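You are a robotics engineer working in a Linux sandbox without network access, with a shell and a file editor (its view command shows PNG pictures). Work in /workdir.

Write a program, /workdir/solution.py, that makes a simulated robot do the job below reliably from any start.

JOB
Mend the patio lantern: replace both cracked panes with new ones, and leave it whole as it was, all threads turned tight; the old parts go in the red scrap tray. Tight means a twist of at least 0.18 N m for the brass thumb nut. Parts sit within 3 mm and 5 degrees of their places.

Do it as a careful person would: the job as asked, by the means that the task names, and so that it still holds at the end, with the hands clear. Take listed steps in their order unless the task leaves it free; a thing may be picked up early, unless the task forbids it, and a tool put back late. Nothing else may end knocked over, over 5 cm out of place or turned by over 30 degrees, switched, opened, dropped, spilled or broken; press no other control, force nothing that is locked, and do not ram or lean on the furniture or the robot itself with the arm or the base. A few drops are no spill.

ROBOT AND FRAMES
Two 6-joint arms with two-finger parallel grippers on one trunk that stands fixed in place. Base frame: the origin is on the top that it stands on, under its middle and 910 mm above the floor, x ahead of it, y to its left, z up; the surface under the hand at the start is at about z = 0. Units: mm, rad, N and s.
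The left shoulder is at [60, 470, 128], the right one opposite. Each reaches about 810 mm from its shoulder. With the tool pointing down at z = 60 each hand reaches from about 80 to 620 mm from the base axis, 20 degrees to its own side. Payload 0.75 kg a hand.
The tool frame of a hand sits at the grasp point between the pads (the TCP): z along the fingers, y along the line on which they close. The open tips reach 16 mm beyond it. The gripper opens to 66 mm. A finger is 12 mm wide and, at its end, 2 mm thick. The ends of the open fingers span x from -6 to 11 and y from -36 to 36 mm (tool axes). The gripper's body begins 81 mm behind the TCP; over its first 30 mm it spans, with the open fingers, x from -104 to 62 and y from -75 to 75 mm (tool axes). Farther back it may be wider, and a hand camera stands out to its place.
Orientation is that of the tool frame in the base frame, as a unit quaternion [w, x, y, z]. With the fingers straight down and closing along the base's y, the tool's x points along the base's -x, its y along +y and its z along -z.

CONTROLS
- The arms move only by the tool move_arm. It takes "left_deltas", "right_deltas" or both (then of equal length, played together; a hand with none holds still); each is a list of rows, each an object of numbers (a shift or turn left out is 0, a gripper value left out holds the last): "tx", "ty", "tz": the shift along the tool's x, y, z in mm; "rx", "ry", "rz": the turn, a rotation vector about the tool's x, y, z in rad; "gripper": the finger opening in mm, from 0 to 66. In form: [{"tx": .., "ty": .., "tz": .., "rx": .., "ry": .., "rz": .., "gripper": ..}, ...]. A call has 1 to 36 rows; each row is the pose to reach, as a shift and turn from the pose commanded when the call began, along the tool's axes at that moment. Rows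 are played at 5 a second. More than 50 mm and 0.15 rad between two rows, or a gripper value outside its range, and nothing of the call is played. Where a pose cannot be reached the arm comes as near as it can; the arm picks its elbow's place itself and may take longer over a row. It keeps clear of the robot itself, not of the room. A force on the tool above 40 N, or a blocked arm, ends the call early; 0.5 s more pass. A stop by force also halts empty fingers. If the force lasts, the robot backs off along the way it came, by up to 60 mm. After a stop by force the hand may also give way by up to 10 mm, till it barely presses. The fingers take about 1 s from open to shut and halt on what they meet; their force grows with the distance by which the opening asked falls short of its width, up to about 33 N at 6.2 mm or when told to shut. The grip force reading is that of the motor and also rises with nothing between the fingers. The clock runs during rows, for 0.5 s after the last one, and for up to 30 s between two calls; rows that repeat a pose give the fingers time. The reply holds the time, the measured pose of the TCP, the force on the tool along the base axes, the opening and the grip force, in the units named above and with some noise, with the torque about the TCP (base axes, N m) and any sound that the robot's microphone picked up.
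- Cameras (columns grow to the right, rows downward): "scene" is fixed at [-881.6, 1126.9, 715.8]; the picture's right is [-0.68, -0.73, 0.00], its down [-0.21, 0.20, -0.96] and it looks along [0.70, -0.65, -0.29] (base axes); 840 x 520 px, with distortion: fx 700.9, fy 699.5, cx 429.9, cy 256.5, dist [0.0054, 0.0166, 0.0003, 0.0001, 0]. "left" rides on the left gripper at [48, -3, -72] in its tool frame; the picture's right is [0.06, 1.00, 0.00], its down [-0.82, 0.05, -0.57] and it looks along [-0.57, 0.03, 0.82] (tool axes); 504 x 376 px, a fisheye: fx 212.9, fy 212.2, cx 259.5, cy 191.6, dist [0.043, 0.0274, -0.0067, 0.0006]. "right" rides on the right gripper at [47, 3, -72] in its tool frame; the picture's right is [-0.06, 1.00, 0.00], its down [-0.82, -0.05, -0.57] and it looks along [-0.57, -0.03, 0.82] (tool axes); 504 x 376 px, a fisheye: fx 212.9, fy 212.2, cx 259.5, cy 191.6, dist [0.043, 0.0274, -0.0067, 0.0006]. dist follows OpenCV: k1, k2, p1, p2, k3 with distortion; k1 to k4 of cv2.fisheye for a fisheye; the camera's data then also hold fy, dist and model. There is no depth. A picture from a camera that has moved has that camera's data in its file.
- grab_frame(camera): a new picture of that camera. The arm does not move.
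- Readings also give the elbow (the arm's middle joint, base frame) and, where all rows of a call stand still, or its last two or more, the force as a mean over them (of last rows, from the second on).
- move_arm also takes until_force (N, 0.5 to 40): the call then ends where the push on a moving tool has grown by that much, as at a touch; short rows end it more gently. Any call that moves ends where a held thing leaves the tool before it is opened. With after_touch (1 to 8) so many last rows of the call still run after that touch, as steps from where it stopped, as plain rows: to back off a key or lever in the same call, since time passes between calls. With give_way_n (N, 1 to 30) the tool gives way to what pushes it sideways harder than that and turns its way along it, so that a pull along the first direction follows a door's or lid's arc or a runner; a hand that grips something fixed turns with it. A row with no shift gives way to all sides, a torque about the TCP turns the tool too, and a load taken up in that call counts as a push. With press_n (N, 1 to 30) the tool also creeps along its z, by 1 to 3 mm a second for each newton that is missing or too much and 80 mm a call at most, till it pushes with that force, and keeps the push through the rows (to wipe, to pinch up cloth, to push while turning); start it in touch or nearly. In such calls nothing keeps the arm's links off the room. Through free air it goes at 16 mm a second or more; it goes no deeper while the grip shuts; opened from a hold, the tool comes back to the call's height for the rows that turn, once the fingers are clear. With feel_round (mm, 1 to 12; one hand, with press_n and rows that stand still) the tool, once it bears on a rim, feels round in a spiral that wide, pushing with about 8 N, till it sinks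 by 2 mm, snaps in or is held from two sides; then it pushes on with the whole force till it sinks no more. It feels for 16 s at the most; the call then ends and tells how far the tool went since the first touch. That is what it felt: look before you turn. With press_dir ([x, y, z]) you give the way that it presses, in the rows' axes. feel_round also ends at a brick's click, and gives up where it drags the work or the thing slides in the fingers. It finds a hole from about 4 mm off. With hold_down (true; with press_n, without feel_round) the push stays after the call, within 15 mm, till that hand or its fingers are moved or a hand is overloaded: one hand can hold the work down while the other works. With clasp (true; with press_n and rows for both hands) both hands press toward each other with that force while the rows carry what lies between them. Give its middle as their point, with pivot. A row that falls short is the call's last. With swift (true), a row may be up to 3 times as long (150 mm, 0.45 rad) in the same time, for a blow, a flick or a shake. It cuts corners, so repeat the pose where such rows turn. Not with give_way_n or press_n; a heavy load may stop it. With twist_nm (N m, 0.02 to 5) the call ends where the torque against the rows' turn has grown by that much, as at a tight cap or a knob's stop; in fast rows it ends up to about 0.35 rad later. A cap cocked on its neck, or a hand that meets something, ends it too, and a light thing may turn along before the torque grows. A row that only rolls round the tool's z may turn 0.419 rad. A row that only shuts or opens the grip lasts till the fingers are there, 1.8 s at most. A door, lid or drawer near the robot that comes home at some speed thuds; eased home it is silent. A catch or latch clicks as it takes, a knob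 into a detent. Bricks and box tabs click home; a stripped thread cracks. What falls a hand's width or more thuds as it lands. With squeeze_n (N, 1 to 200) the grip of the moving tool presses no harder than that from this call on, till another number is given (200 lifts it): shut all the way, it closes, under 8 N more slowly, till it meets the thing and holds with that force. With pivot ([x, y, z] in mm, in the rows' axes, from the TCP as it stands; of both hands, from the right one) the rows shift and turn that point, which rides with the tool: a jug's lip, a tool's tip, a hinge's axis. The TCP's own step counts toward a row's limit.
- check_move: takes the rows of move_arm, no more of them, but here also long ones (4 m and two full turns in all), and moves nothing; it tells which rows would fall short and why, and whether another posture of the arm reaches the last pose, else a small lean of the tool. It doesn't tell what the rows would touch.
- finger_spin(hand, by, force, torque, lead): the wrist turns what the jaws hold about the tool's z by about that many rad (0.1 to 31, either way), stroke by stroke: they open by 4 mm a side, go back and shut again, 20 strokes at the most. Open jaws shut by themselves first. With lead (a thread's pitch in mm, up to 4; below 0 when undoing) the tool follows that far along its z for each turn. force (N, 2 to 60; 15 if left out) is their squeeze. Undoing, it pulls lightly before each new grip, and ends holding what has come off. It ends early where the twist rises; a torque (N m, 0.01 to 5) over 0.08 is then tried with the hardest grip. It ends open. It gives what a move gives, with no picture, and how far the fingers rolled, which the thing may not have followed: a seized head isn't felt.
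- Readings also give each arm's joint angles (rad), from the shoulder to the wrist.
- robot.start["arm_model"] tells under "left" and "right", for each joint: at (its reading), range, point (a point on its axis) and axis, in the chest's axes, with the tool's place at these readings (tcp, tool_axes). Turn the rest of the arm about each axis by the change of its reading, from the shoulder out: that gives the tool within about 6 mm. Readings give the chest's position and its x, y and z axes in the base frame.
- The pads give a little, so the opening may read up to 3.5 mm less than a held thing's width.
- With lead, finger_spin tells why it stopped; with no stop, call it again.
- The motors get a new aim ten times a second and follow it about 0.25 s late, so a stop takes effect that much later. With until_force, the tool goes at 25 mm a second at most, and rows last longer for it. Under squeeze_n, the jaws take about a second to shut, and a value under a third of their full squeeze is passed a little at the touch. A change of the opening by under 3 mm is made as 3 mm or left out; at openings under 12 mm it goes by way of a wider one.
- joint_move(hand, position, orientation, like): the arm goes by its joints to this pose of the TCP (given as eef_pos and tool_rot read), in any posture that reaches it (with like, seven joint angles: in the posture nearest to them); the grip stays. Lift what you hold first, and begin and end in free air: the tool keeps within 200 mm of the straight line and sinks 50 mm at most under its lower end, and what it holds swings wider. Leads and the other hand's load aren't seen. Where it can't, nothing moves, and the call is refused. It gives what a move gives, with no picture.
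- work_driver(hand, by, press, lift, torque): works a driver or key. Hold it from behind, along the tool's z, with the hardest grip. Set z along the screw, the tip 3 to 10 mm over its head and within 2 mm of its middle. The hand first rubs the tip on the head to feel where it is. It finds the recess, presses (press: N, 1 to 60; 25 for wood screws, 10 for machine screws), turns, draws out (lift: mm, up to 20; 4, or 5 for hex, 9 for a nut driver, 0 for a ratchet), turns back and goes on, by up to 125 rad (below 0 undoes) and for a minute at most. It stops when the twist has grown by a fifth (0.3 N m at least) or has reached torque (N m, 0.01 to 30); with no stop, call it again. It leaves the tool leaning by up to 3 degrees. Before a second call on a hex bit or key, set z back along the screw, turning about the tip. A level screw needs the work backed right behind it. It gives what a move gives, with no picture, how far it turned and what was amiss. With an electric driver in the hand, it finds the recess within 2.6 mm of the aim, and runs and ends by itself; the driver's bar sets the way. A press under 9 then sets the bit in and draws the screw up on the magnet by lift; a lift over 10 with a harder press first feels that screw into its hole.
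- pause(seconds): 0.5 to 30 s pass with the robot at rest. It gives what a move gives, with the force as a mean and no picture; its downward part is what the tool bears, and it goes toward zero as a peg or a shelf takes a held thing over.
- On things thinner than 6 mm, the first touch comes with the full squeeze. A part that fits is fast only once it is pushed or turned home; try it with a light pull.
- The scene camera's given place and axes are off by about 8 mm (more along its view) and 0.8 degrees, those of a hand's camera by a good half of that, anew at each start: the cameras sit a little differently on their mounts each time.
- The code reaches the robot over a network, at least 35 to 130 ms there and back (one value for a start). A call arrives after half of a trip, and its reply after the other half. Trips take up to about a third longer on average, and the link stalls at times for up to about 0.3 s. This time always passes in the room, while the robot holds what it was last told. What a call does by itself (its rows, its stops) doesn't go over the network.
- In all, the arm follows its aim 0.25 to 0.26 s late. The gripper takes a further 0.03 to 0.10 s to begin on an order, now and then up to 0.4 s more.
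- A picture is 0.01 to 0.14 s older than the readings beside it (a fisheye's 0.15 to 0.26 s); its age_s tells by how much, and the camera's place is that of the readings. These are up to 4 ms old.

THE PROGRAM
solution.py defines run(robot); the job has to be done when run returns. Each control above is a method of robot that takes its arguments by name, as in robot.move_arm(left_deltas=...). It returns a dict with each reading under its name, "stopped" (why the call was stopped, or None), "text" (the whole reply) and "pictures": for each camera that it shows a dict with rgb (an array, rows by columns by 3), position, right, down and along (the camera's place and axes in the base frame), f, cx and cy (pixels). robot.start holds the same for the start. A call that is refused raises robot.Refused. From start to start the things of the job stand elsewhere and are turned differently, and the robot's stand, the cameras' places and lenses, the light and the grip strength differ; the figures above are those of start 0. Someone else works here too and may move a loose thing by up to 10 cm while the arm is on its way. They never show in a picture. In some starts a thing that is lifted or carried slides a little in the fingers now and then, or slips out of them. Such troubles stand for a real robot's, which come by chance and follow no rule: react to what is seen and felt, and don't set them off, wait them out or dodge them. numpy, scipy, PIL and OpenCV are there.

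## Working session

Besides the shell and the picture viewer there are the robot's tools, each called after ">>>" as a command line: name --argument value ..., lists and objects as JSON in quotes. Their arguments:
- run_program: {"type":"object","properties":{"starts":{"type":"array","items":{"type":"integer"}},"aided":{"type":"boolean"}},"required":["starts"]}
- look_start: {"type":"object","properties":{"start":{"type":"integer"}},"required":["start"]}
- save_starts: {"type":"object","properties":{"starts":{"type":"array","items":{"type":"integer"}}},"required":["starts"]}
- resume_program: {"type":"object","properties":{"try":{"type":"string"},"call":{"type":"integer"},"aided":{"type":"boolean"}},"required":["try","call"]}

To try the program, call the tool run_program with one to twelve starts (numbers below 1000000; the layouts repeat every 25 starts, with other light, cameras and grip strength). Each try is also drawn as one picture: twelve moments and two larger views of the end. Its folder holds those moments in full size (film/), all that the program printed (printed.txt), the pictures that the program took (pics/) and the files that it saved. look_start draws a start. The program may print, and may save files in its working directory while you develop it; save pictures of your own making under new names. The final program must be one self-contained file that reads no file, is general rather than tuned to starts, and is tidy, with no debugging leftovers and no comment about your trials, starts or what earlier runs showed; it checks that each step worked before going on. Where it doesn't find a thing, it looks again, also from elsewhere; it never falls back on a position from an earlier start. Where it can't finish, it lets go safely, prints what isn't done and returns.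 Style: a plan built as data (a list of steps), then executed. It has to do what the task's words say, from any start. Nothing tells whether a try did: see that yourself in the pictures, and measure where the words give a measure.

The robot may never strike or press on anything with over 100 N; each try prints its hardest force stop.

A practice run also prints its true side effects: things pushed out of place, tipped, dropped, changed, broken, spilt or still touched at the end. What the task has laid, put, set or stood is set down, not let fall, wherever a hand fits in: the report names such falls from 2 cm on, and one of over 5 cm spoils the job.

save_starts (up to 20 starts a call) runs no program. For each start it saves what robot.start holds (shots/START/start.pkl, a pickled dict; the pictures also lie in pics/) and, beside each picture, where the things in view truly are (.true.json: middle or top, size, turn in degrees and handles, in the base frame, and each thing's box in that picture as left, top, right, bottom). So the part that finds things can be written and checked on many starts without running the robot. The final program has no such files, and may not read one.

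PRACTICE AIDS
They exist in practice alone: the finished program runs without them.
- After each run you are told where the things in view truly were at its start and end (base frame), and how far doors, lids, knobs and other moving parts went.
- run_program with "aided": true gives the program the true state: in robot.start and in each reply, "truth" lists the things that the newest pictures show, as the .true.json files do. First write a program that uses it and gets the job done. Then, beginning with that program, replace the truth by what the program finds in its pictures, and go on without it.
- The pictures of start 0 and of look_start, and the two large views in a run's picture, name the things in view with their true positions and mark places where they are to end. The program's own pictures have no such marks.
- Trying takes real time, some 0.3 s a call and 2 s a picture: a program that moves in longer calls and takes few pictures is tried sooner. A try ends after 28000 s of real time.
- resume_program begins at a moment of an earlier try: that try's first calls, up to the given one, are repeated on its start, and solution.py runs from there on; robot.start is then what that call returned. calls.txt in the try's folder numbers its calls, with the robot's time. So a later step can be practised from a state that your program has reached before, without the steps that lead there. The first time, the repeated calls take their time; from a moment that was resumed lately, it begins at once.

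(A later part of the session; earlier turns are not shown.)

```bash
cd /workdir; cat src/f_finding.py src/g_handling.py
```

```text
# ------------------------------------------------------------ finding things

SURE = (12, 12, 2.5, 0.012, 0.012, 0.06)
AIM = unit([-0.17, 0, 1])


def good(found, count=30):
    return found.quality > 0.6 and found.count >= count


def recognise(world, view, name, focus, reach=160):
    """Fit a thing in a view: at its last place, else at any patch of its colour within reach of that."""
    kind, last, solids = KINDS[name], world.poses.get(name), world.solids(name)
    others, least = world.others(view, name), 14 if kind is NUT else 40
    if last is not None:
        found = fit(view, inv(view.pose) @ last, solids, world.doubt, focus, others)
        if good(found, least) and found.quality > 0.72:
            return found
    seeds = [flat(*at[:2], 0, 0 if last is None else yaw_of(last))
             for at, width in blobs(view, kind.colour, kind.height)
             if 0.3 < width / kind.width < 2.2 and np.all((WORK_AREA[0] < at[:2]) & (at[:2] < WORK_AREA[1]))
             and (last is None or np.linalg.norm(at[:2] - last[:2, 3]) < reach)]
    guesses = search(view, seeds[:4] + ([] if last is None else [last]), solids, kind.period, min(0.6 * kind.width, 63))
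    if last is not None and kind.period:
        period = np.pi / 2 if name == "lantern" else kind.period
        guesses = [flat(*T[:3, 3], yaw_of(last) + wrap(yaw_of(T) - yaw_of(last), period)) for T in guesses]
    fits = [fit(view, inv(view.pose) @ T, solids, world.doubt, focus, others, (16, 10, 6, 3, 2)) for T in guesses[:5]]
    return max((found for found in fits if good(found, least)), key=lambda found: found.quality, default=None)


def viewpoints(world, arm, target, distances, elevations, room):
    """Postures from which the hand's camera sees a target between its fingers."""
    postures = []
    aside = np.cross(Y, AIM)
    for distance, elevation in product(distances, np.array(elevations) * DEG):
        for azimuth in np.arange(0, 360, 30 if elevation < 1.5 else 360) * DEG:
            toward = about(Z, azimuth) @ about(Y, np.pi / 2 + elevation)
            for roll in np.arange(0, 360, 45) * DEG:
                R = (toward @ about(Z, roll))[:3, :3] @ np.array([aside, Y, AIM])
                q = arm.solve(pose(target - distance * R @ AIM - R @ arm.mount[:3, 3], R), 0.02)
                if q is not None and abs(q[3]) < 1.3:
                    postures.append(q)
    if not postures:
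        return []
    return [q for q, gap in zip(postures, world.gaps(arm, postures, 66)) if gap > room]


def look_from(world, arm, q, gripper=66):
    world.travel(arm, forward(arm.side, q + arm.offsets), None if arm.load else gripper)
    return arm.look()


def overviews(world, arm, target):
    """Views of a target from above, beginning with the handiest one and then from well apart."""
    postures = viewpoints(world, arm, target, (280, 350), (90, 70, 50), 35)
    used = []
    while postures and len(used) < 4:
        def cost(q):
            spacing = min((np.linalg.norm(q - p) for p in used), default=0)
            return 3 * tilt_of(forward(arm.side, q) @ DOWN) + 0.2 * np.linalg.norm(q - arm.joints) - min(spacing, 2)
        used.append(postures.pop(int(np.argmin([cost(q) for q in postures]))))
        yield look_from(world, arm, used[-1])


def locate(world, arm, name, focus=(0, 0, 0), here=True):
    """Look at a thing and renew its pose; returns how far its focus was from where it was thought to be."""
    last = world.poses[name]

    def views():
        if here:
            yield arm.look()
        yield from overviews(world, arm, carry(last, Z * KINDS[name].height))

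    for attempt, view in enumerate(views()):
        found = recognise(world, view, name, focus, 160 + 100 * max(attempt - 1, 0))
        if found:
            world.poses[name] = levelled(view.pose @ found.pose, focus)
            if name in PARTS:
                world.poses[name][2, 3] = last[2, 3]
            return apart(world.poses[name], last, focus) + (100 if attempt else 0)
    raise Trouble(f"the {name} is not to be seen")


# --------------------------------------------------------------- calibration

STATIONS = [(205, 190, 0, 66), (310, 200, 0, 40), (230, 320, 0, 22), (320, 150, 90, 66), (320, 420, 0, 66),
            (250, 150, -90, 66), (150, 260, 90, 66)]
MIDDLE = {"lantern": Z * 150, "block": Z * 34, "tray": Z * 30}
JOINT_DOUBT = 0.04
POSE_NOISE = np.array([0.9, 0.9, 0.9, 0.004, 0.004, 0.004])


def calibrate(world):
    """Fit the joint offsets of both arms, and the places of the things, to all sightings; returns the misfits."""
    stays = {(s.name, s.stay): flat(*carry(s.view.pose @ s.fit.pose, s.focus)[:2], 0, yaw_of(s.view.pose @ s.fit.pose))
             for s in world.sightings}
    weights = [np.linalg.cholesky(np.linalg.inv(s.fit.covariance + np.diag(POSE_NOISE ** 2))).T for s in world.sightings]

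    def unpack(x):
        places = {stay: T @ flat(*d[:2], 0, d[2]) for (stay, T), d in zip(stays.items(), x[12:].reshape(-1, 3))}
        return dict(zip(world.arms, x[:12].reshape(2, 6))), places

    def misfit(x):
        offsets, places = unpack(x)
        errors = []
        for s, weight in zip(world.sightings, weights):
            camera = forward(s.view.arm.side, s.view.joints + offsets[s.view.arm]) @ s.view.arm.mount
            errors.append(weight @ twist(inv(camera @ s.fit.pose @ pose(s.focus)) @ places[s.name, s.stay] @ pose(s.focus)))
        return np.concatenate(errors)

    x = np.zeros(12 + 3 * len(stays))
    spread = np.r_[np.full(12, JOINT_DOUBT), np.tile([100, 100, 0.5], len(stays))]
    for scale in (30, 3):
        x, _ = robust_solve(misfit, x, spread, scale, 1.0, 3)
    offsets, places = unpack(x)
    for arm in world.arms:
        arm.offsets = offsets[arm]
    for s in world.sightings:
        s.view.pose = forward(s.view.arm.side, s.view.joints + s.view.arm.offsets) @ s.view.arm.mount
        world.poses[s.name] = places[s.name, s.stay]
    return np.linalg.norm(misfit(x).reshape(-1, 6), axis=1)


def note(world, view, name):
    """Add a view of a thing to the calibration. A thing that doesn't agree with earlier views has been moved."""
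    view.pose = forward(view.arm.side, view.joints + view.arm.offsets) @ view.arm.mount
    found = recognise(world, view, name, MIDDLE[name], 260)
    if found:
        stay = max((s.stay for s in world.sightings if s.name == name), default=0)
        world.sightings.append(Sighting(view, name, stay, found, MIDDLE[name]))
        if calibrate(world).max() > 12:
            world.sightings[-1] = world.sightings[-1]._replace(stay=stay + 1)
            if calibrate(world).max() > 12:
                world.sightings.pop()
                calibrate(world)
                return False
    return bool(found)


def most_telling(world, arm, postures):
    """The posture whose view of the lantern tells most about the arm's joint offsets."""
    target = carry(world.poses["lantern"], MIDDLE["lantern"])

    def information(q):
        J = np.vstack([screws(arm.side, q, target), np.eye(6)[[0, 1, 5]]]) / POSE_NOISE
        distance = np.linalg.norm(forward(arm.side, q)[:3, 3] - target)
        return J @ J.T / (1 + (distance / 150) ** 2)

    known = np.diag(np.r_[np.full(6, JOINT_DOUBT), 100, 100, 1] ** -2.0)
    known = known + sum(information(s.view.joints) for s in world.sightings if s.view.arm is arm and s.name == "lantern")
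    return int(np.argmax([np.linalg.slogdet(known + information(q))[1] - 0.15 * abs(q[5] - arm.joints[5])
                          for q in postures]))


def first_looks(world):
    """Look over the table with both hands until the lantern, the block and the tray have been seen."""
    views = {arm: [] for arm in world.arms}
    for count, (x, y, yaw, opening) in enumerate(STATIONS):
        for arm in sorted(world.arms, key=lambda arm: abs(arm.tool[1, 3])):
            world.travel(arm, flat(x, -y * SIDE[arm.side], 325, yaw * DEG * SIDE[arm.side]) @ DOWN, opening)
            views[arm].append(arm.look())
        if count >= 2:
            for arm in world.arms:
                arm.mount = fit_mount(arm.side, views[arm])
            for name, arm in product([name for name in MIDDLE if name not in world.poses], world.arms):
                any(note(world, view, name) for view in views[arm][::-1])
            if set(MIDDLE) <= set(world.poses):
                return views
    raise Trouble("not to be seen: " + ", ".join(name for name in MIDDLE if name not in world.poses))


def survey(world):
    """Find the things of the job, and learn how the arms and their cameras truly sit."""
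    views = first_looks(world)
    for arm in sorted(world.arms, key=lambda arm: abs(arm.tool[1, 3])):
        world.rest(world.other(arm))
        postures = []
        for count in range(10):
            seen = sum(s.view.arm is arm and s.name == "lantern" for s in world.sightings)
            if seen >= 7:
                break
            if count < 3:
                postures = viewpoints(world, arm, carry(world.poses["lantern"], Z * 125), (220, 280, 340),
                                      (90, 70, 55, 40), 40 if seen else 70)
            if postures:
                views[arm].append(look_from(world, arm, postures.pop(most_telling(world, arm, postures))))
                note(world, views[arm][-1], "lantern")
        for name in ("block", "tray"):
            if world.poses[name][1, 3] * SIDE[arm.side] < 80:
                any(note(world, view, name) for view in overviews(world, arm, carry(world.poses[name], MIDDLE[name])))
        arm.mount = fit_mount(arm.side, views[arm])
    calibrate(world)
    world.doubt = SURE


# -------------------------------------------------------------------- cracks

def crack_marks(world, view, T):
    """For each window of the lantern at T in a view: how many pixels show it, and how strong its thin lines are."""
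    solids = body_solids(np.zeros(3)) + [Box("blue", (-48, -48, 28), (48, 48, POST_TOP))]
    solids += roof_solids(SEATS["roof"][:3, 3]) + frame_solids(SEATS["frame"][:3, 3])
    windows = [(T @ W, [Box(f"pane {k}", (-40, -1.5, 14), (40, 1.5, 100))]) for k, W in enumerate(WINDOWS)]
    pixels = np.stack(np.meshgrid(*map(np.arange, view.size)), axis=-1)
    _, found = cast([(T, solids), *windows, *world.others(view, "lantern")], view.rays(pixels))
    square = np.ones((5, 5), np.uint8)
    hidden = cv2.morphologyEx((likeness("black", view.rgb) > 0.5).astype(np.uint8), cv2.MORPH_OPEN, square)
    light = cv2.GaussianBlur(view.rgb[..., 0], (0, 0), 0.6)
    lines = cv2.morphologyEx(light, cv2.MORPH_TOPHAT, square) / (cv2.blur(light, (9, 9)) + 1e-3)
    masks = [cv2.erode(((found == f"pane {k}") & (hidden == 0) & view.inside(pixels)).astype(np.uint8), square) > 0
             for k in range(len(WINDOWS))]
    return [(mask.sum(), np.percentile(lines[mask], 97) if mask.any() else 0.0) for mask in masks]


def window_views(world, windows):
    """Further views from outside of the windows that are still in doubt."""
    for attempt, k, arm in product(range(2), range(len(WINDOWS)), world.arms):
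        if k in windows():
            W = world.poses["lantern"] @ WINDOWS[k] @ shift(z=PANE_HEIGHT / 2)
            postures = viewpoints(world, arm, W[:3, 3], (180 + 50 * attempt, 280), (50, 38, 26), 35)
            facing = [-unit(carry(inv(W) @ forward(arm.side, q), arm.mount[:3, 3]))[1] for q in postures]
            if max(facing, default=0) > 0.45:
                world.rest(world.other(arm))
                view = look_from(world, arm, postures[int(np.argmax(facing))])
                found = recognise(world, view, "lantern", MIDDLE["lantern"])
                if found:
                    yield view, found.pose


def find_cracks(world):
    """Tell the two cracked panes from the two sound ones."""
    marks = [(0, 0.0)] * len(WINDOWS)

    def seen(low, high):
        return {k for k, (area, lines) in enumerate(marks) if area > 500 and low < lines <= high}

    def in_doubt():
        return set(range(len(WINDOWS))) - seen(0.28, np.inf) - seen(0, 0.16)

    known = [(s.view, s.fit.pose) for s in world.sightings if s.name == "lantern"]
    for count, (view, T) in enumerate(chain(known, window_views(world, in_doubt)), 1):
        marks = list(map(max, marks, crack_marks(world, view, T)))
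        cracked, sound = seen(0.28, np.inf), seen(0, 0.16)
        if count >= len(known) and max(len(cracked), len(sound)) == 2:
            world.cracked = cracked if len(cracked) == 2 else cracked | in_doubt()
            return
    raise Trouble("the cracked panes can't be told from the sound ones")

# ------------------------------------------------------------------ handling

SPAN = 593.0
TOUCH = 5.0


def shortfall(arm, places, height, spare=0.0):
    """How far places (x + iy) lie outside the room in which an arm holds its tool upright at some height."""
    x, y, z = shoulder(arm.side)
    offset = places - complex(x, y)
    reach = np.sqrt(SPAN ** 2 - (height + HAND - z) ** 2)
    beyond = SIDE[arm.side] * (np.angle(offset) - arm.offsets[0]) - JOINT_HIGH[0] + 0.012
    return np.hypot(np.maximum(np.abs(offset) - reach + spare, 0), np.maximum(beyond * np.abs(offset) + spare, 0))


def lean_of(poses):
    return tilt_of(poses[0] @ DOWN)


def with_roll(arm, T, roll):
    """The same tool pose but for the reading of the last joint."""
    q = backward(arm.side, T)
    return T if q is None else T @ about(Z, roll + arm.offsets[5] - q[5])


def hover(world, arm, name, target, rise, opening=None, focus=(0, 0, 0)):
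    """Stay over a thing until a look finds it where it was aimed at; target gives the tool pose from the thing's."""
    for _ in range(4):
        T = target(world.poses[name])
        grasp = inv(world.poses[name]) @ T
        world.travel(arm, arm.above(T, rise), opening)
        if locate(world, arm, name, focus) < 9:
            return world.poses[name] @ grasp
    raise Trouble(f"the {name} doesn't stay in one place")


def approach(world, arm, name, target, rise, opening, focus=(0, 0, 0)):
    """Bring the open fingers round a thing; returns the tool pose."""
    T = hover(world, arm, name, target, rise, opening, focus)
    over = arm.above(T, 0.7 * rise)
    arm.follow(arm.straight(arm.tool, over, 5) + arm.straight(over, T, 6))
    if apart(arm.tool, T) > 6 or arm.settle(T, tries=6) > 2.5:
        raise Trouble(f"the fingers don't get round the {name}")
    return T


def seize(arm, name, T):
    """Shut the fingers on a part that stands at T."""
    if abs(arm.grip(0) - PARTS[name].width) > min(4, 0.7 * PARTS[name].width):
        raise Trouble(f"the fingers have missed the {name}")
    grasp = inv(arm.tool) @ T
    arm.load = as_load(name, grasp)


def lift(arm, rise, slow=12):
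    """Go up, gently at first."""
    T = arm.tool
    over = arm.above(T, slow)
    arm.follow(arm.straight(T, over, 3) + arm.straight(over, arm.above(T, rise), 9))


def let_go(arm, rise=45, opening=None):
    """Take the push off a load that has been set down, open the fingers and go up."""
    load, arm.load = arm.load, None
    arm.follow([arm.joints], lead=0, relax=False)
    arm.grip(opening or PARTS[load.name].opening)
    lift(arm, rise, min(rise, 30))


def measure_load(world, arm, view=None):
    """Renew where a part sits in the hand."""
    view, load = view or arm.look(), arm.load
    focus = inv(load.pose)[:3, 3] * (1, 1, 0.5)
    found = fit(view, inv(arm.mount) @ load.pose, world.solids(load.name), (3, 3, 2, 0.03, 0.03, 0.03), focus,
                reaches=(16, 10, 6, 3, 2))
    if not good(found, 14):
        raise Trouble(f"the {load.name} is not to be seen in the hand")
    arm.load = as_load(load.name, arm.mount @ found.pose)


def descend(arm, goal, point=(0, 0, 0), stride=1.6):
    """Go down by strides until a point of the tool is at its height in the goal; False if the load bears before."""
    height, last = carry(goal, point)[2], arm.aim
    goal = shift(z=min(carry(last, point)[2] - height, 0)) @ goal
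    stops = arm.straight(last, goal, stride)
    for count, q in enumerate(stops + [arm.need(shift(z=-1.4 * k) @ goal) for k in range(1, 5)], 1):
        first = arm.need(arm.aim)
        arm.follow(np.linspace(first, q, 3 + int(stride / 6))[1:], relax=False, start=first)
        if arm.bearing > TOUCH:
            return False
        if count >= len(stops) and carry(arm.tool, point)[2] < height + 0.8:
            return True
    return False


def touch_down(arm, T, early=6.0, late=6.0):
    """Lower a load onto what lies under it, which it meets at about T."""
    if not descend(arm, shift(z=early) @ T, stride=12):
        raise Trouble(f"the {arm.load.name} meets something too early")
    if descend(arm, shift(z=-late) @ T) or arm.bearing < TOUCH:
        raise Trouble(f"nothing bears the {arm.load.name}")


def spiral(radius):
    angles = np.sqrt(np.linspace(0, 1, int(2.2 * radius ** 2) + 6)) * 2 * np.pi * radius / 1.5
    radii = radius * angles / angles[-1]
    moves = np.c_[radii * np.cos(angles), radii * np.sin(angles), 0 * angles]
    return np.vstack([moves, np.linspace(moves[-1], (0, 0, 0), 4)[1:]])


def sweep(direction, width):
    return np.outer(np.interp(np.linspace(0, 4, int(6 * width) + 1), range(5), (0, width, 0, -width, 0)), direction)


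def sink(arm, goal, point, searches):
    """Lower a load by one stage and feel about where it is held up; returns the sideways shift that let it pass."""
    if descend(arm, goal, point):
        return np.eye(4)
    for moves in searches:
        arm.jiggle(point, moves)
        at, wanted = carry(arm.tool, point), carry(goal, point)
        slip = shift(*(at - wanted)[:2]) @ around(wanted, Z, yaw_of(arm.tool @ inv(goal)))
        if arm.bearing < TOUCH and descend(arm, slip @ goal, point):
            return slip
    return None


def free_place(world, arm):
    """A tool pose that has the load upright on a bare place of the table, not far from the lantern."""
    radius = np.hypot(*KINDS[arm.load.name].hull[0][:2])
    obstacles = world.obstacles()[1:]
    places = np.array([complex(x, y) for x, y in product(range(120, 541, 10), range(-780, 781, 10))])
    points = np.c_[places.real, places.imag, np.zeros(len(places))]
    gaps = np.array([box_gap(points, T, (*hull[:2], -500, 500)) for T, hull in obstacles])
    tall = np.array([T[2, 3] + hull[3] > 80 for T, hull in obstacles])
    from_shoulder = np.abs(places - complex(*shoulder(arm.side)[:2]))
    cost = (np.abs(places - complex(*world.poses["lantern"][:2, 3])) + 3 * np.abs(radius + 35 - gaps.min(axis=0))
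            + 4 * np.maximum(140 - gaps[tall].min(axis=0), 0))
    usable = (shortfall(arm, places, 150, 0.6 * radius) == 0) & (from_shoulder > 200 + 0.6 * radius)
    usable &= (gaps.min(axis=0) > radius + 10) & (np.abs(places.imag) + radius < WORK_AREA[1, 1])
    for spot in points[usable][np.argsort(cost[usable])][::3]:
        options = [[flat(*spot, yaw) @ inv(arm.load.pose)] for yaw in np.arange(0, 360, 30) * DEG]
        index = world.handiest(arm, options, PARTS[arm.load.name].opening, obstacles, room=15)
        if index is not None:
            return options[index][0]
    raise Trouble("there is no free place on the table")
```

```bash
cd /workdir; cat src/h_walking.py src/i_parts.py
```

```text
# ---------------------------------------------------------- walking the lantern
# The lantern is too heavy to lift. Held by its chimney and tipped onto a corner, it can be swung about that corner.

PIVOT_CORNERS = np.repeat(CORNERS @ (68, 68j), 6)
PIVOT_ANGLES = np.tile([-36, -24, -12, 12, 24, 36], 4) * DEG
RIM = np.outer(70 + 1j * np.arange(-70, 70, 14), [1, 1j, -1, -1j]).ravel()
CHIMNEY, TIP = 192.0, 3 * DEG
CHIMNEY_GRASPS = [flat(0, 0, CHIMNEY, yaw * DEG) @ DOWN @ about(Y, lean * DEG)
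                  for yaw, lean in product(range(0, 360, 15), (0, 10, -10, 18, -18, 24, -24, 30, -30))]


def planar(T):
    return complex(*T[:2, 3]), np.exp(1j * yaw_of(T))


def clearance(world, place, heading):
    """The room that the lantern's foot has at these places and headings."""
    rim = place[..., None] + heading[..., None] * RIM
    room = np.full(place.shape, np.inf)
    for T, (half_x, half_y, bottom, _) in world.obstacles(("lantern", *SEATS))[1:]:
        at, turn = planar(T)
        if bottom == 0 and box_gap(world.poses["lantern"][:3, 3], T, (half_x, half_y, 0, 1)) < 450:
            local = (rim - at) / turn
            gap = np.hypot(np.maximum(np.abs(local.real) - half_x, 0), np.maximum(np.abs(local.imag) - half_y, 0))
            room = np.minimum(room, gap.min(axis=-1))
    return room


def plan_walk(world, miss):
    """The fewest pivots that bring miss(place, heading, spare) to zero, by beam search; None if there are none."""
    place, heading = (np.array([value]) for value in planar(world.poses["lantern"]))
    if miss(place, heading, 0.0)[0] == 0:
        return []
    least_room = min(14, clearance(world, place, heading)[0] - 2)
    routes, cost = np.zeros((1, 0), int), np.zeros(1)
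    turns = np.exp(1j * np.outer(PIVOT_ANGLES, [0, 1 / 3, 2 / 3, 1]))
    for _ in range(9):
        places = place[:, None, None] + heading[:, None, None] * PIVOT_CORNERS[:, None] * (1 - turns)
        headings = heading[:, None, None] * turns
        room = clearance(world, places[..., 1:], headings[..., 1:]).min(axis=-1)
        lean = np.min([shortfall(arm, places, CHIMNEY).max(axis=-1) for arm in world.arms], axis=0)
        costs = cost[:, None] + lean / 60 + 0.5 * np.abs(PIVOT_ANGLES) + np.maximum(30 - room, 0) / 20
        parent, pivot = np.nonzero((room > least_room) & (lean < 80))
        place, heading, cost = places[parent, pivot, -1], headings[parent, pivot, -1], costs[parent, pivot]
        routes, misses = np.c_[routes[parent], pivot], miss(place, heading, 8.0)
        if np.any(misses == 0):
            return list(routes[np.argmin(np.where(misses == 0, cost + miss(place, heading, 16.0) / 10, np.inf))])
        order = np.argsort(misses + 10 * cost)
        cells = np.round(np.c_[place.real / 10, place.imag / 10, np.angle(heading) / 0.2][order])
        keep = order[np.sort(np.unique(cells, axis=0, return_index=True)[1])[:500]]
        place, heading, cost, routes = place[keep], heading[keep], cost[keep], routes[keep]
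    return None


def pivot(world, corner, angle):
    """Tip the lantern onto a corner, swing it about that corner and let it down again."""
    def stance(L, tip, turn):
        return L @ around(corner, Z, turn) @ around(corner, unit(np.cross(Z, corner)), TIP * tip)

    def grasp_for(arm, L):
        stances = [L, stance(L, 1, 0), stance(L, 1, angle / 2), stance(L, 1, angle), stance(L, 0, angle)]
        index = world.handiest(arm, [[S @ G for S in stances] for G in CHIMNEY_GRASPS], 60,
                               world.obstacles(("lantern", "roof")), lambda poses: 8 * lean_of(poses))
        if index is None:
            raise Trouble("there is no grasp by which to swing the lantern")
        return L @ CHIMNEY_GRASPS[index]

    ends = np.array([planar(stance(world.poses["lantern"], 0, turn))[0] for turn in (0, angle)])
    arm = min(world.arms, key=lambda arm: shortfall(arm, ends, CHIMNEY).max() + 0.02 * apart(arm.tool, world.poses["lantern"]))
    world.rest(world.other(arm))
    approach(world, arm, "lantern", lambda L: grasp_for(arm, L), 60, 60, Z * CHIMNEY)
    L = world.poses["lantern"]
    world.home = L if world.home is None else world.home
    if abs(arm.grip(0) - PARTS["roof"].width) > 4:
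        raise Trouble("the fingers have missed the chimney")
    grasp, extra = inv(L) @ arm.tool, np.zeros(3)
    count = int(abs(angle) / (8 * DEG)) + 1
    stages = [(np.linspace(0.1, 1, 8), np.zeros(8)), (np.ones(1), np.zeros(1))]
    stages += [(np.ones(5), angle * (i + np.linspace(0.2, 1, 5)) / count) for i in range(count)]
    stages += [(np.linspace(0.9, 0, 8), np.full(8, angle))]
    for tips, turns in stages:
        stances = [stance(L, tip, turn) for tip, turn in zip(tips, turns)]
        push = [tip * (11 * S[:3, :3] @ unit(corner) + 3 * Z + extra) for tip, S in zip(tips, stances)]
        arm.follow([arm.need(S @ grasp) for S in stances], push=push, relax=tips[-1] == 0)
        error = (stances[-1] @ grasp - arm.tool)[:3, 3] * (1, 1, 0)
        extra = extra + 0.4 * error
        if np.linalg.norm(error) > 22:
            arm.follow([arm.joints], lead=0)
            break
    world.poses["lantern"] = levelled(arm.tool @ inv(grasp), Z * CHIMNEY)
    arm.grip(60)
    lift(arm, 62, 30)
    locate(world, arm, "lantern", Z * CHIMNEY)


def walk(world, miss):
    for _ in range(14):
        route = plan_walk(world, miss)
        if route is None:
            raise Trouble("there is no way to walk the lantern")
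        if not route:
            return
        corner = PIVOT_CORNERS[route[0]]
        pivot(world, np.array([corner.real, corner.imag, 0.0]), PIVOT_ANGLES[route[0]])
    raise Trouble("the lantern doesn't get to its place")


def out_of_reach(world, arm):
    """A measure of how far the lantern is from where an arm reaches all that has to be worked on."""
    spots = [(0j, 230)] + [(planar(SEATS[nut])[0], 212) for nut in SEATS if KINDS[nut] is NUT]
    spots += [(planar(WINDOWS[k])[0], 256) for k in world.cracked]
    return lambda place, heading, spare: np.max([shortfall(arm, place + heading * spot, height, spare)
                                                 for spot, height in spots], axis=0)


def walk_within_reach(world):
    """Choose the arm that will do the work, and bring the lantern to where it reaches it from above."""
    costs = {}
    for arm in world.arms:
        world.rest(arm)
    for arm in world.arms:
        picks = [block_grasp(world, arm, world.poses["block"], k, ("lantern", *SEATS)) for k in world.stocked]
        route = plan_walk(world, out_of_reach(world, arm)) if all(T is not None for T in picks) else None
        if route is not None:
            costs[arm] = len(route) + max(lean_of([T]) for T in picks) / (10 * DEG)
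    if not costs:
        raise Trouble("neither arm can reach both the lantern and the new panes")
    world.worker = min(costs, key=costs.get)
    walk(world, out_of_reach(world, world.worker))
    world.rest(world.other(world.worker))


def walk_home(world):
    if world.home is not None:
        at, turn = planar(world.home)
        walk(world, lambda place, heading, spare: np.maximum(np.abs(place - at) - 22 + spare, 0)
             + 100 * np.maximum(np.abs(np.angle(heading / turn)) - (13 - spare / 2) * DEG, 0))

# ------------------------------------------------------- roof, frame and nuts

STROKE, STROKE_RISE, NUT_START = 5.48, 0.87, 6.0
TIGHT = 0.30


def seat_of(world, name):
    return world.poses["lantern"] @ world.seat(name)


def part_grasp(world, arm, name, T):
    """The tool pose to take a part at T with, such that it also serves at the part's seat."""
    grasps = PARTS[name].grasps
    places = [T] if KINDS[name] is NUT else [T, seat_of(world, name)]
    usable = [G for G in grasps if all(arm.reaches(shift(z=rise) @ P @ G) for P, rise in product(places, (0, 28)))]
    if name not in world.mounted and name in world.poses:
        obstacles = world.obstacles((name,))[1:]
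        usable = [G for G in usable if world.gaps(arm, [arm.need(T @ G)], PARTS[name].opening, obstacles)[0] > 4]
    index = world.handiest(arm, [[places[-1] @ G] for G in usable], PARTS[name].opening, FIXTURES,
                           lambda poses: 0.01 * np.linalg.norm(poses[0][:3, 3] - shoulder(arm.side)))
    if index is None:
        raise Trouble(f"there is no grasp for the {name}")
    return T @ usable[index]


def park(world, arm):
    """Set the part in the hand down on the table, and note where it is."""
    name, T = arm.load.name, free_place(world, arm)
    place = T @ arm.load.pose
    world.travel(arm, arm.above(T, 45))
    measure_load(world, arm)
    touch_down(arm, place @ inv(arm.load.pose), 8 if name == "frame" else 6)
    world.poses[name] = levelled(arm.tool @ arm.load.pose, Z * 0)
    let_go(arm, 62)
    locate(world, arm, name)


def fetch(world, arm, name):
    """Take a parked part from the table."""
    approach(world, arm, name, lambda T: part_grasp(world, arm, name, T), 62, PARTS[name].opening)
    seize(arm, name, world.poses[name])
    del world.poses[name]
    lift(arm, 50)


def lift_off(world, name):
    """Take the roof or the frame off the studs and park it."""
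    arm = world.worker
    if name in world.mounted:
        approach(world, arm, "lantern", lambda L: part_grasp(world, arm, name, L @ SEATS[name]), 55,
                 PARTS[name].opening, SEATS[name][:3, 3])
        seize(arm, name, seat_of(world, name))
        del world.mounted[name]
        lift(arm, 50, STUD_TIP + 3 - SEATS[name][2, 3])
    if arm.load:
        park(world, arm)


def thread_on(world, arm, name):
    """Lower the part in the hand over the studs, feeling for them where it is held up; False if it doesn't go on."""
    height, point = STUD_TIP - SEATS[name][2, 3], arm.load.pose[:3, 3]
    seat = seat_of(world, name)
    if KINDS[name] is NUT:
        seat = flat(*seat[:3, 3], yaw_of(arm.tool @ arm.load.pose))
    T = seat @ inv(arm.load.pose)
    arm.line(shift(z=height + 5) @ T, 4)
    arm.settle(shift(z=height + 5) @ T, 0.6, point)
    end = NUT_START if KINDS[name] is NUT else 0.0
    for rise in (height - 3.5, end + 3) if height - end > 10 else (height - 3.5,):
        slip = sink(arm, shift(z=rise) @ T, point, [spiral(2.5), spiral(4.5)])
        if slip is None:
            return False
        T = slip @ T
    return not descend(arm, shift(z=end - 4) @ T, point)


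def put_back(world, name):
    """Put a parked part on the studs again."""
    arm = world.worker
    focus = SEATS[name][:3, 3] * (1, 1, 0) + Z * 160
    if name in world.mounted:
        return
    if name == "roof" and not arm.load:
        hover(world, arm, "lantern", lambda L: part_grasp(world, arm, name, L @ SEATS[name]), 30, 66, focus)
    if not arm.load:
        fetch(world, arm, name)
    for _ in range(3):
        def target(L):
            T = L @ SEATS[name] @ inv(arm.load.pose)
            return with_roll(arm, T, -STROKE / 2) if KINDS[name] is NUT else T
        if name == "roof":
            world.travel(arm, arm.above(target(world.poses["lantern"]), 30))
        else:
            hover(world, arm, "lantern", target, STUD_TIP + 14 - SEATS[name][2, 3], None, focus)
        measure_load(world, arm)
        if thread_on(world, arm, name):
            world.mounted[name] = NUT_START if KINDS[name] is NUT else 0.0
            let_go(arm, 40)
            return
        lift(arm, 20)
    raise Trouble(f"the {name} doesn't go on the studs")


def reach_for_nut(world, arm, name, roll):
    """Bring the open fingers round a nut on its stud; returns the tool pose for the nut when it is run down."""
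    grasp = world.seat(name) @ NUT_PART.grasps[0]
    T = approach(world, arm, "lantern", lambda L: with_roll(arm, L @ grasp, roll), 34, 36, grasp[:3, 3])
    return shift(z=-world.mounted[name]) @ T


def grip_nut(arm, name, squeeze=200):
    if abs(arm.grip(0, squeeze) - NUT_PART.width) > 4:
        raise Trouble(f"the fingers have missed the {name}")


def comes_free(arm):
    """Pull lightly at what the fingers hold."""
    here, height = arm.joints, arm.tool[2, 3]
    up = arm.need(shift(z=5) @ arm.tool)
    arm.follow([up, up], relax=False)
    if arm.tool[2, 3] - height > 1.5 and arm.bearing > -TOUCH:
        return True
    arm.follow([here], lead=0)
    return False


def unscrew(world, name):
    """Turn a nut off its stud and park it."""
    arm = world.worker
    if name in world.mounted:
        T = reach_for_nut(world, arm, name, STROKE / 2)
        for stroke in range(14):
            grip_nut(arm, name, 15 if stroke else 200)
            arm.roll(-STROKE)
            world.mounted[name] = min(world.mounted[name] + STROKE_RISE, NUT_START)
            if world.mounted[name] == NUT_START and comes_free(arm):
                break
            arm.grip(34)
            arm.roll(STROKE)
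            arm.settle(shift(z=world.mounted[name]) @ T, 1.0)
        else:
            raise Trouble(f"the {name} doesn't come off")
        seize(arm, name, arm.tool @ inv(NUT_PART.grasps[0]))
        del world.mounted[name]
        lift(arm, 30)
    if arm.load:
        park(world, arm)


def resisting_twist(arm):
    return -arm.reading("torque") @ arm.tool[:3, 2]


def snug_up(arm):
    """Turn on in small steps; True once the twist shows the nut to be tight."""
    twists = []
    while arm.joints[5] < JOINT_HIGH[5] - 0.1:
        arm.roll(0.04 if twists and twists[-1] > 0.2 else 0.08)
        twists.append(resisting_twist(arm))
        if len(twists) >= 2 and np.mean(twists[-2:]) > TIGHT:
            return True
        if len(twists) >= 8 and np.mean(twists[-4:]) > 0.24 and np.mean(twists[-4:]) < np.mean(twists[-8:-4]) + 0.02:
            return True
        if len(twists) >= 6 and max(twists[-3:]) < 0.1:
            return False
    return False


def tighten(world, name):
    """Run a nut down its stud and turn it tight."""
    arm = world.worker
    T = reach_for_nut(world, arm, name, -STROKE / 2)
    seated = False
    for _ in range(18):
        grip_nut(arm, name)
        if seated and snug_up(arm):
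            if world.mounted[name] > 2.5:
                raise Trouble(f"the {name} jams before it is down")
            world.mounted[name] = 0.0
            arm.grip(36)
            lift(arm, 34)
            return
        seated = not seated and (not arm.roll(STROKE, twist_nm=0.12) or resisting_twist(arm) > 0.14)
        world.mounted[name] = max(world.mounted[name] - STROKE_RISE * (arm.joints[5] / STROKE + 0.5), 0.0)
        arm.grip(34)
        if not arm.anchored:
            arm.anchor()
        arm.roll(-STROKE / 2 - arm.joints[5])
        arm.settle(shift(z=world.mounted[name]) @ T, 0.8)
    raise Trouble(f"the {name} doesn't get tight")
```

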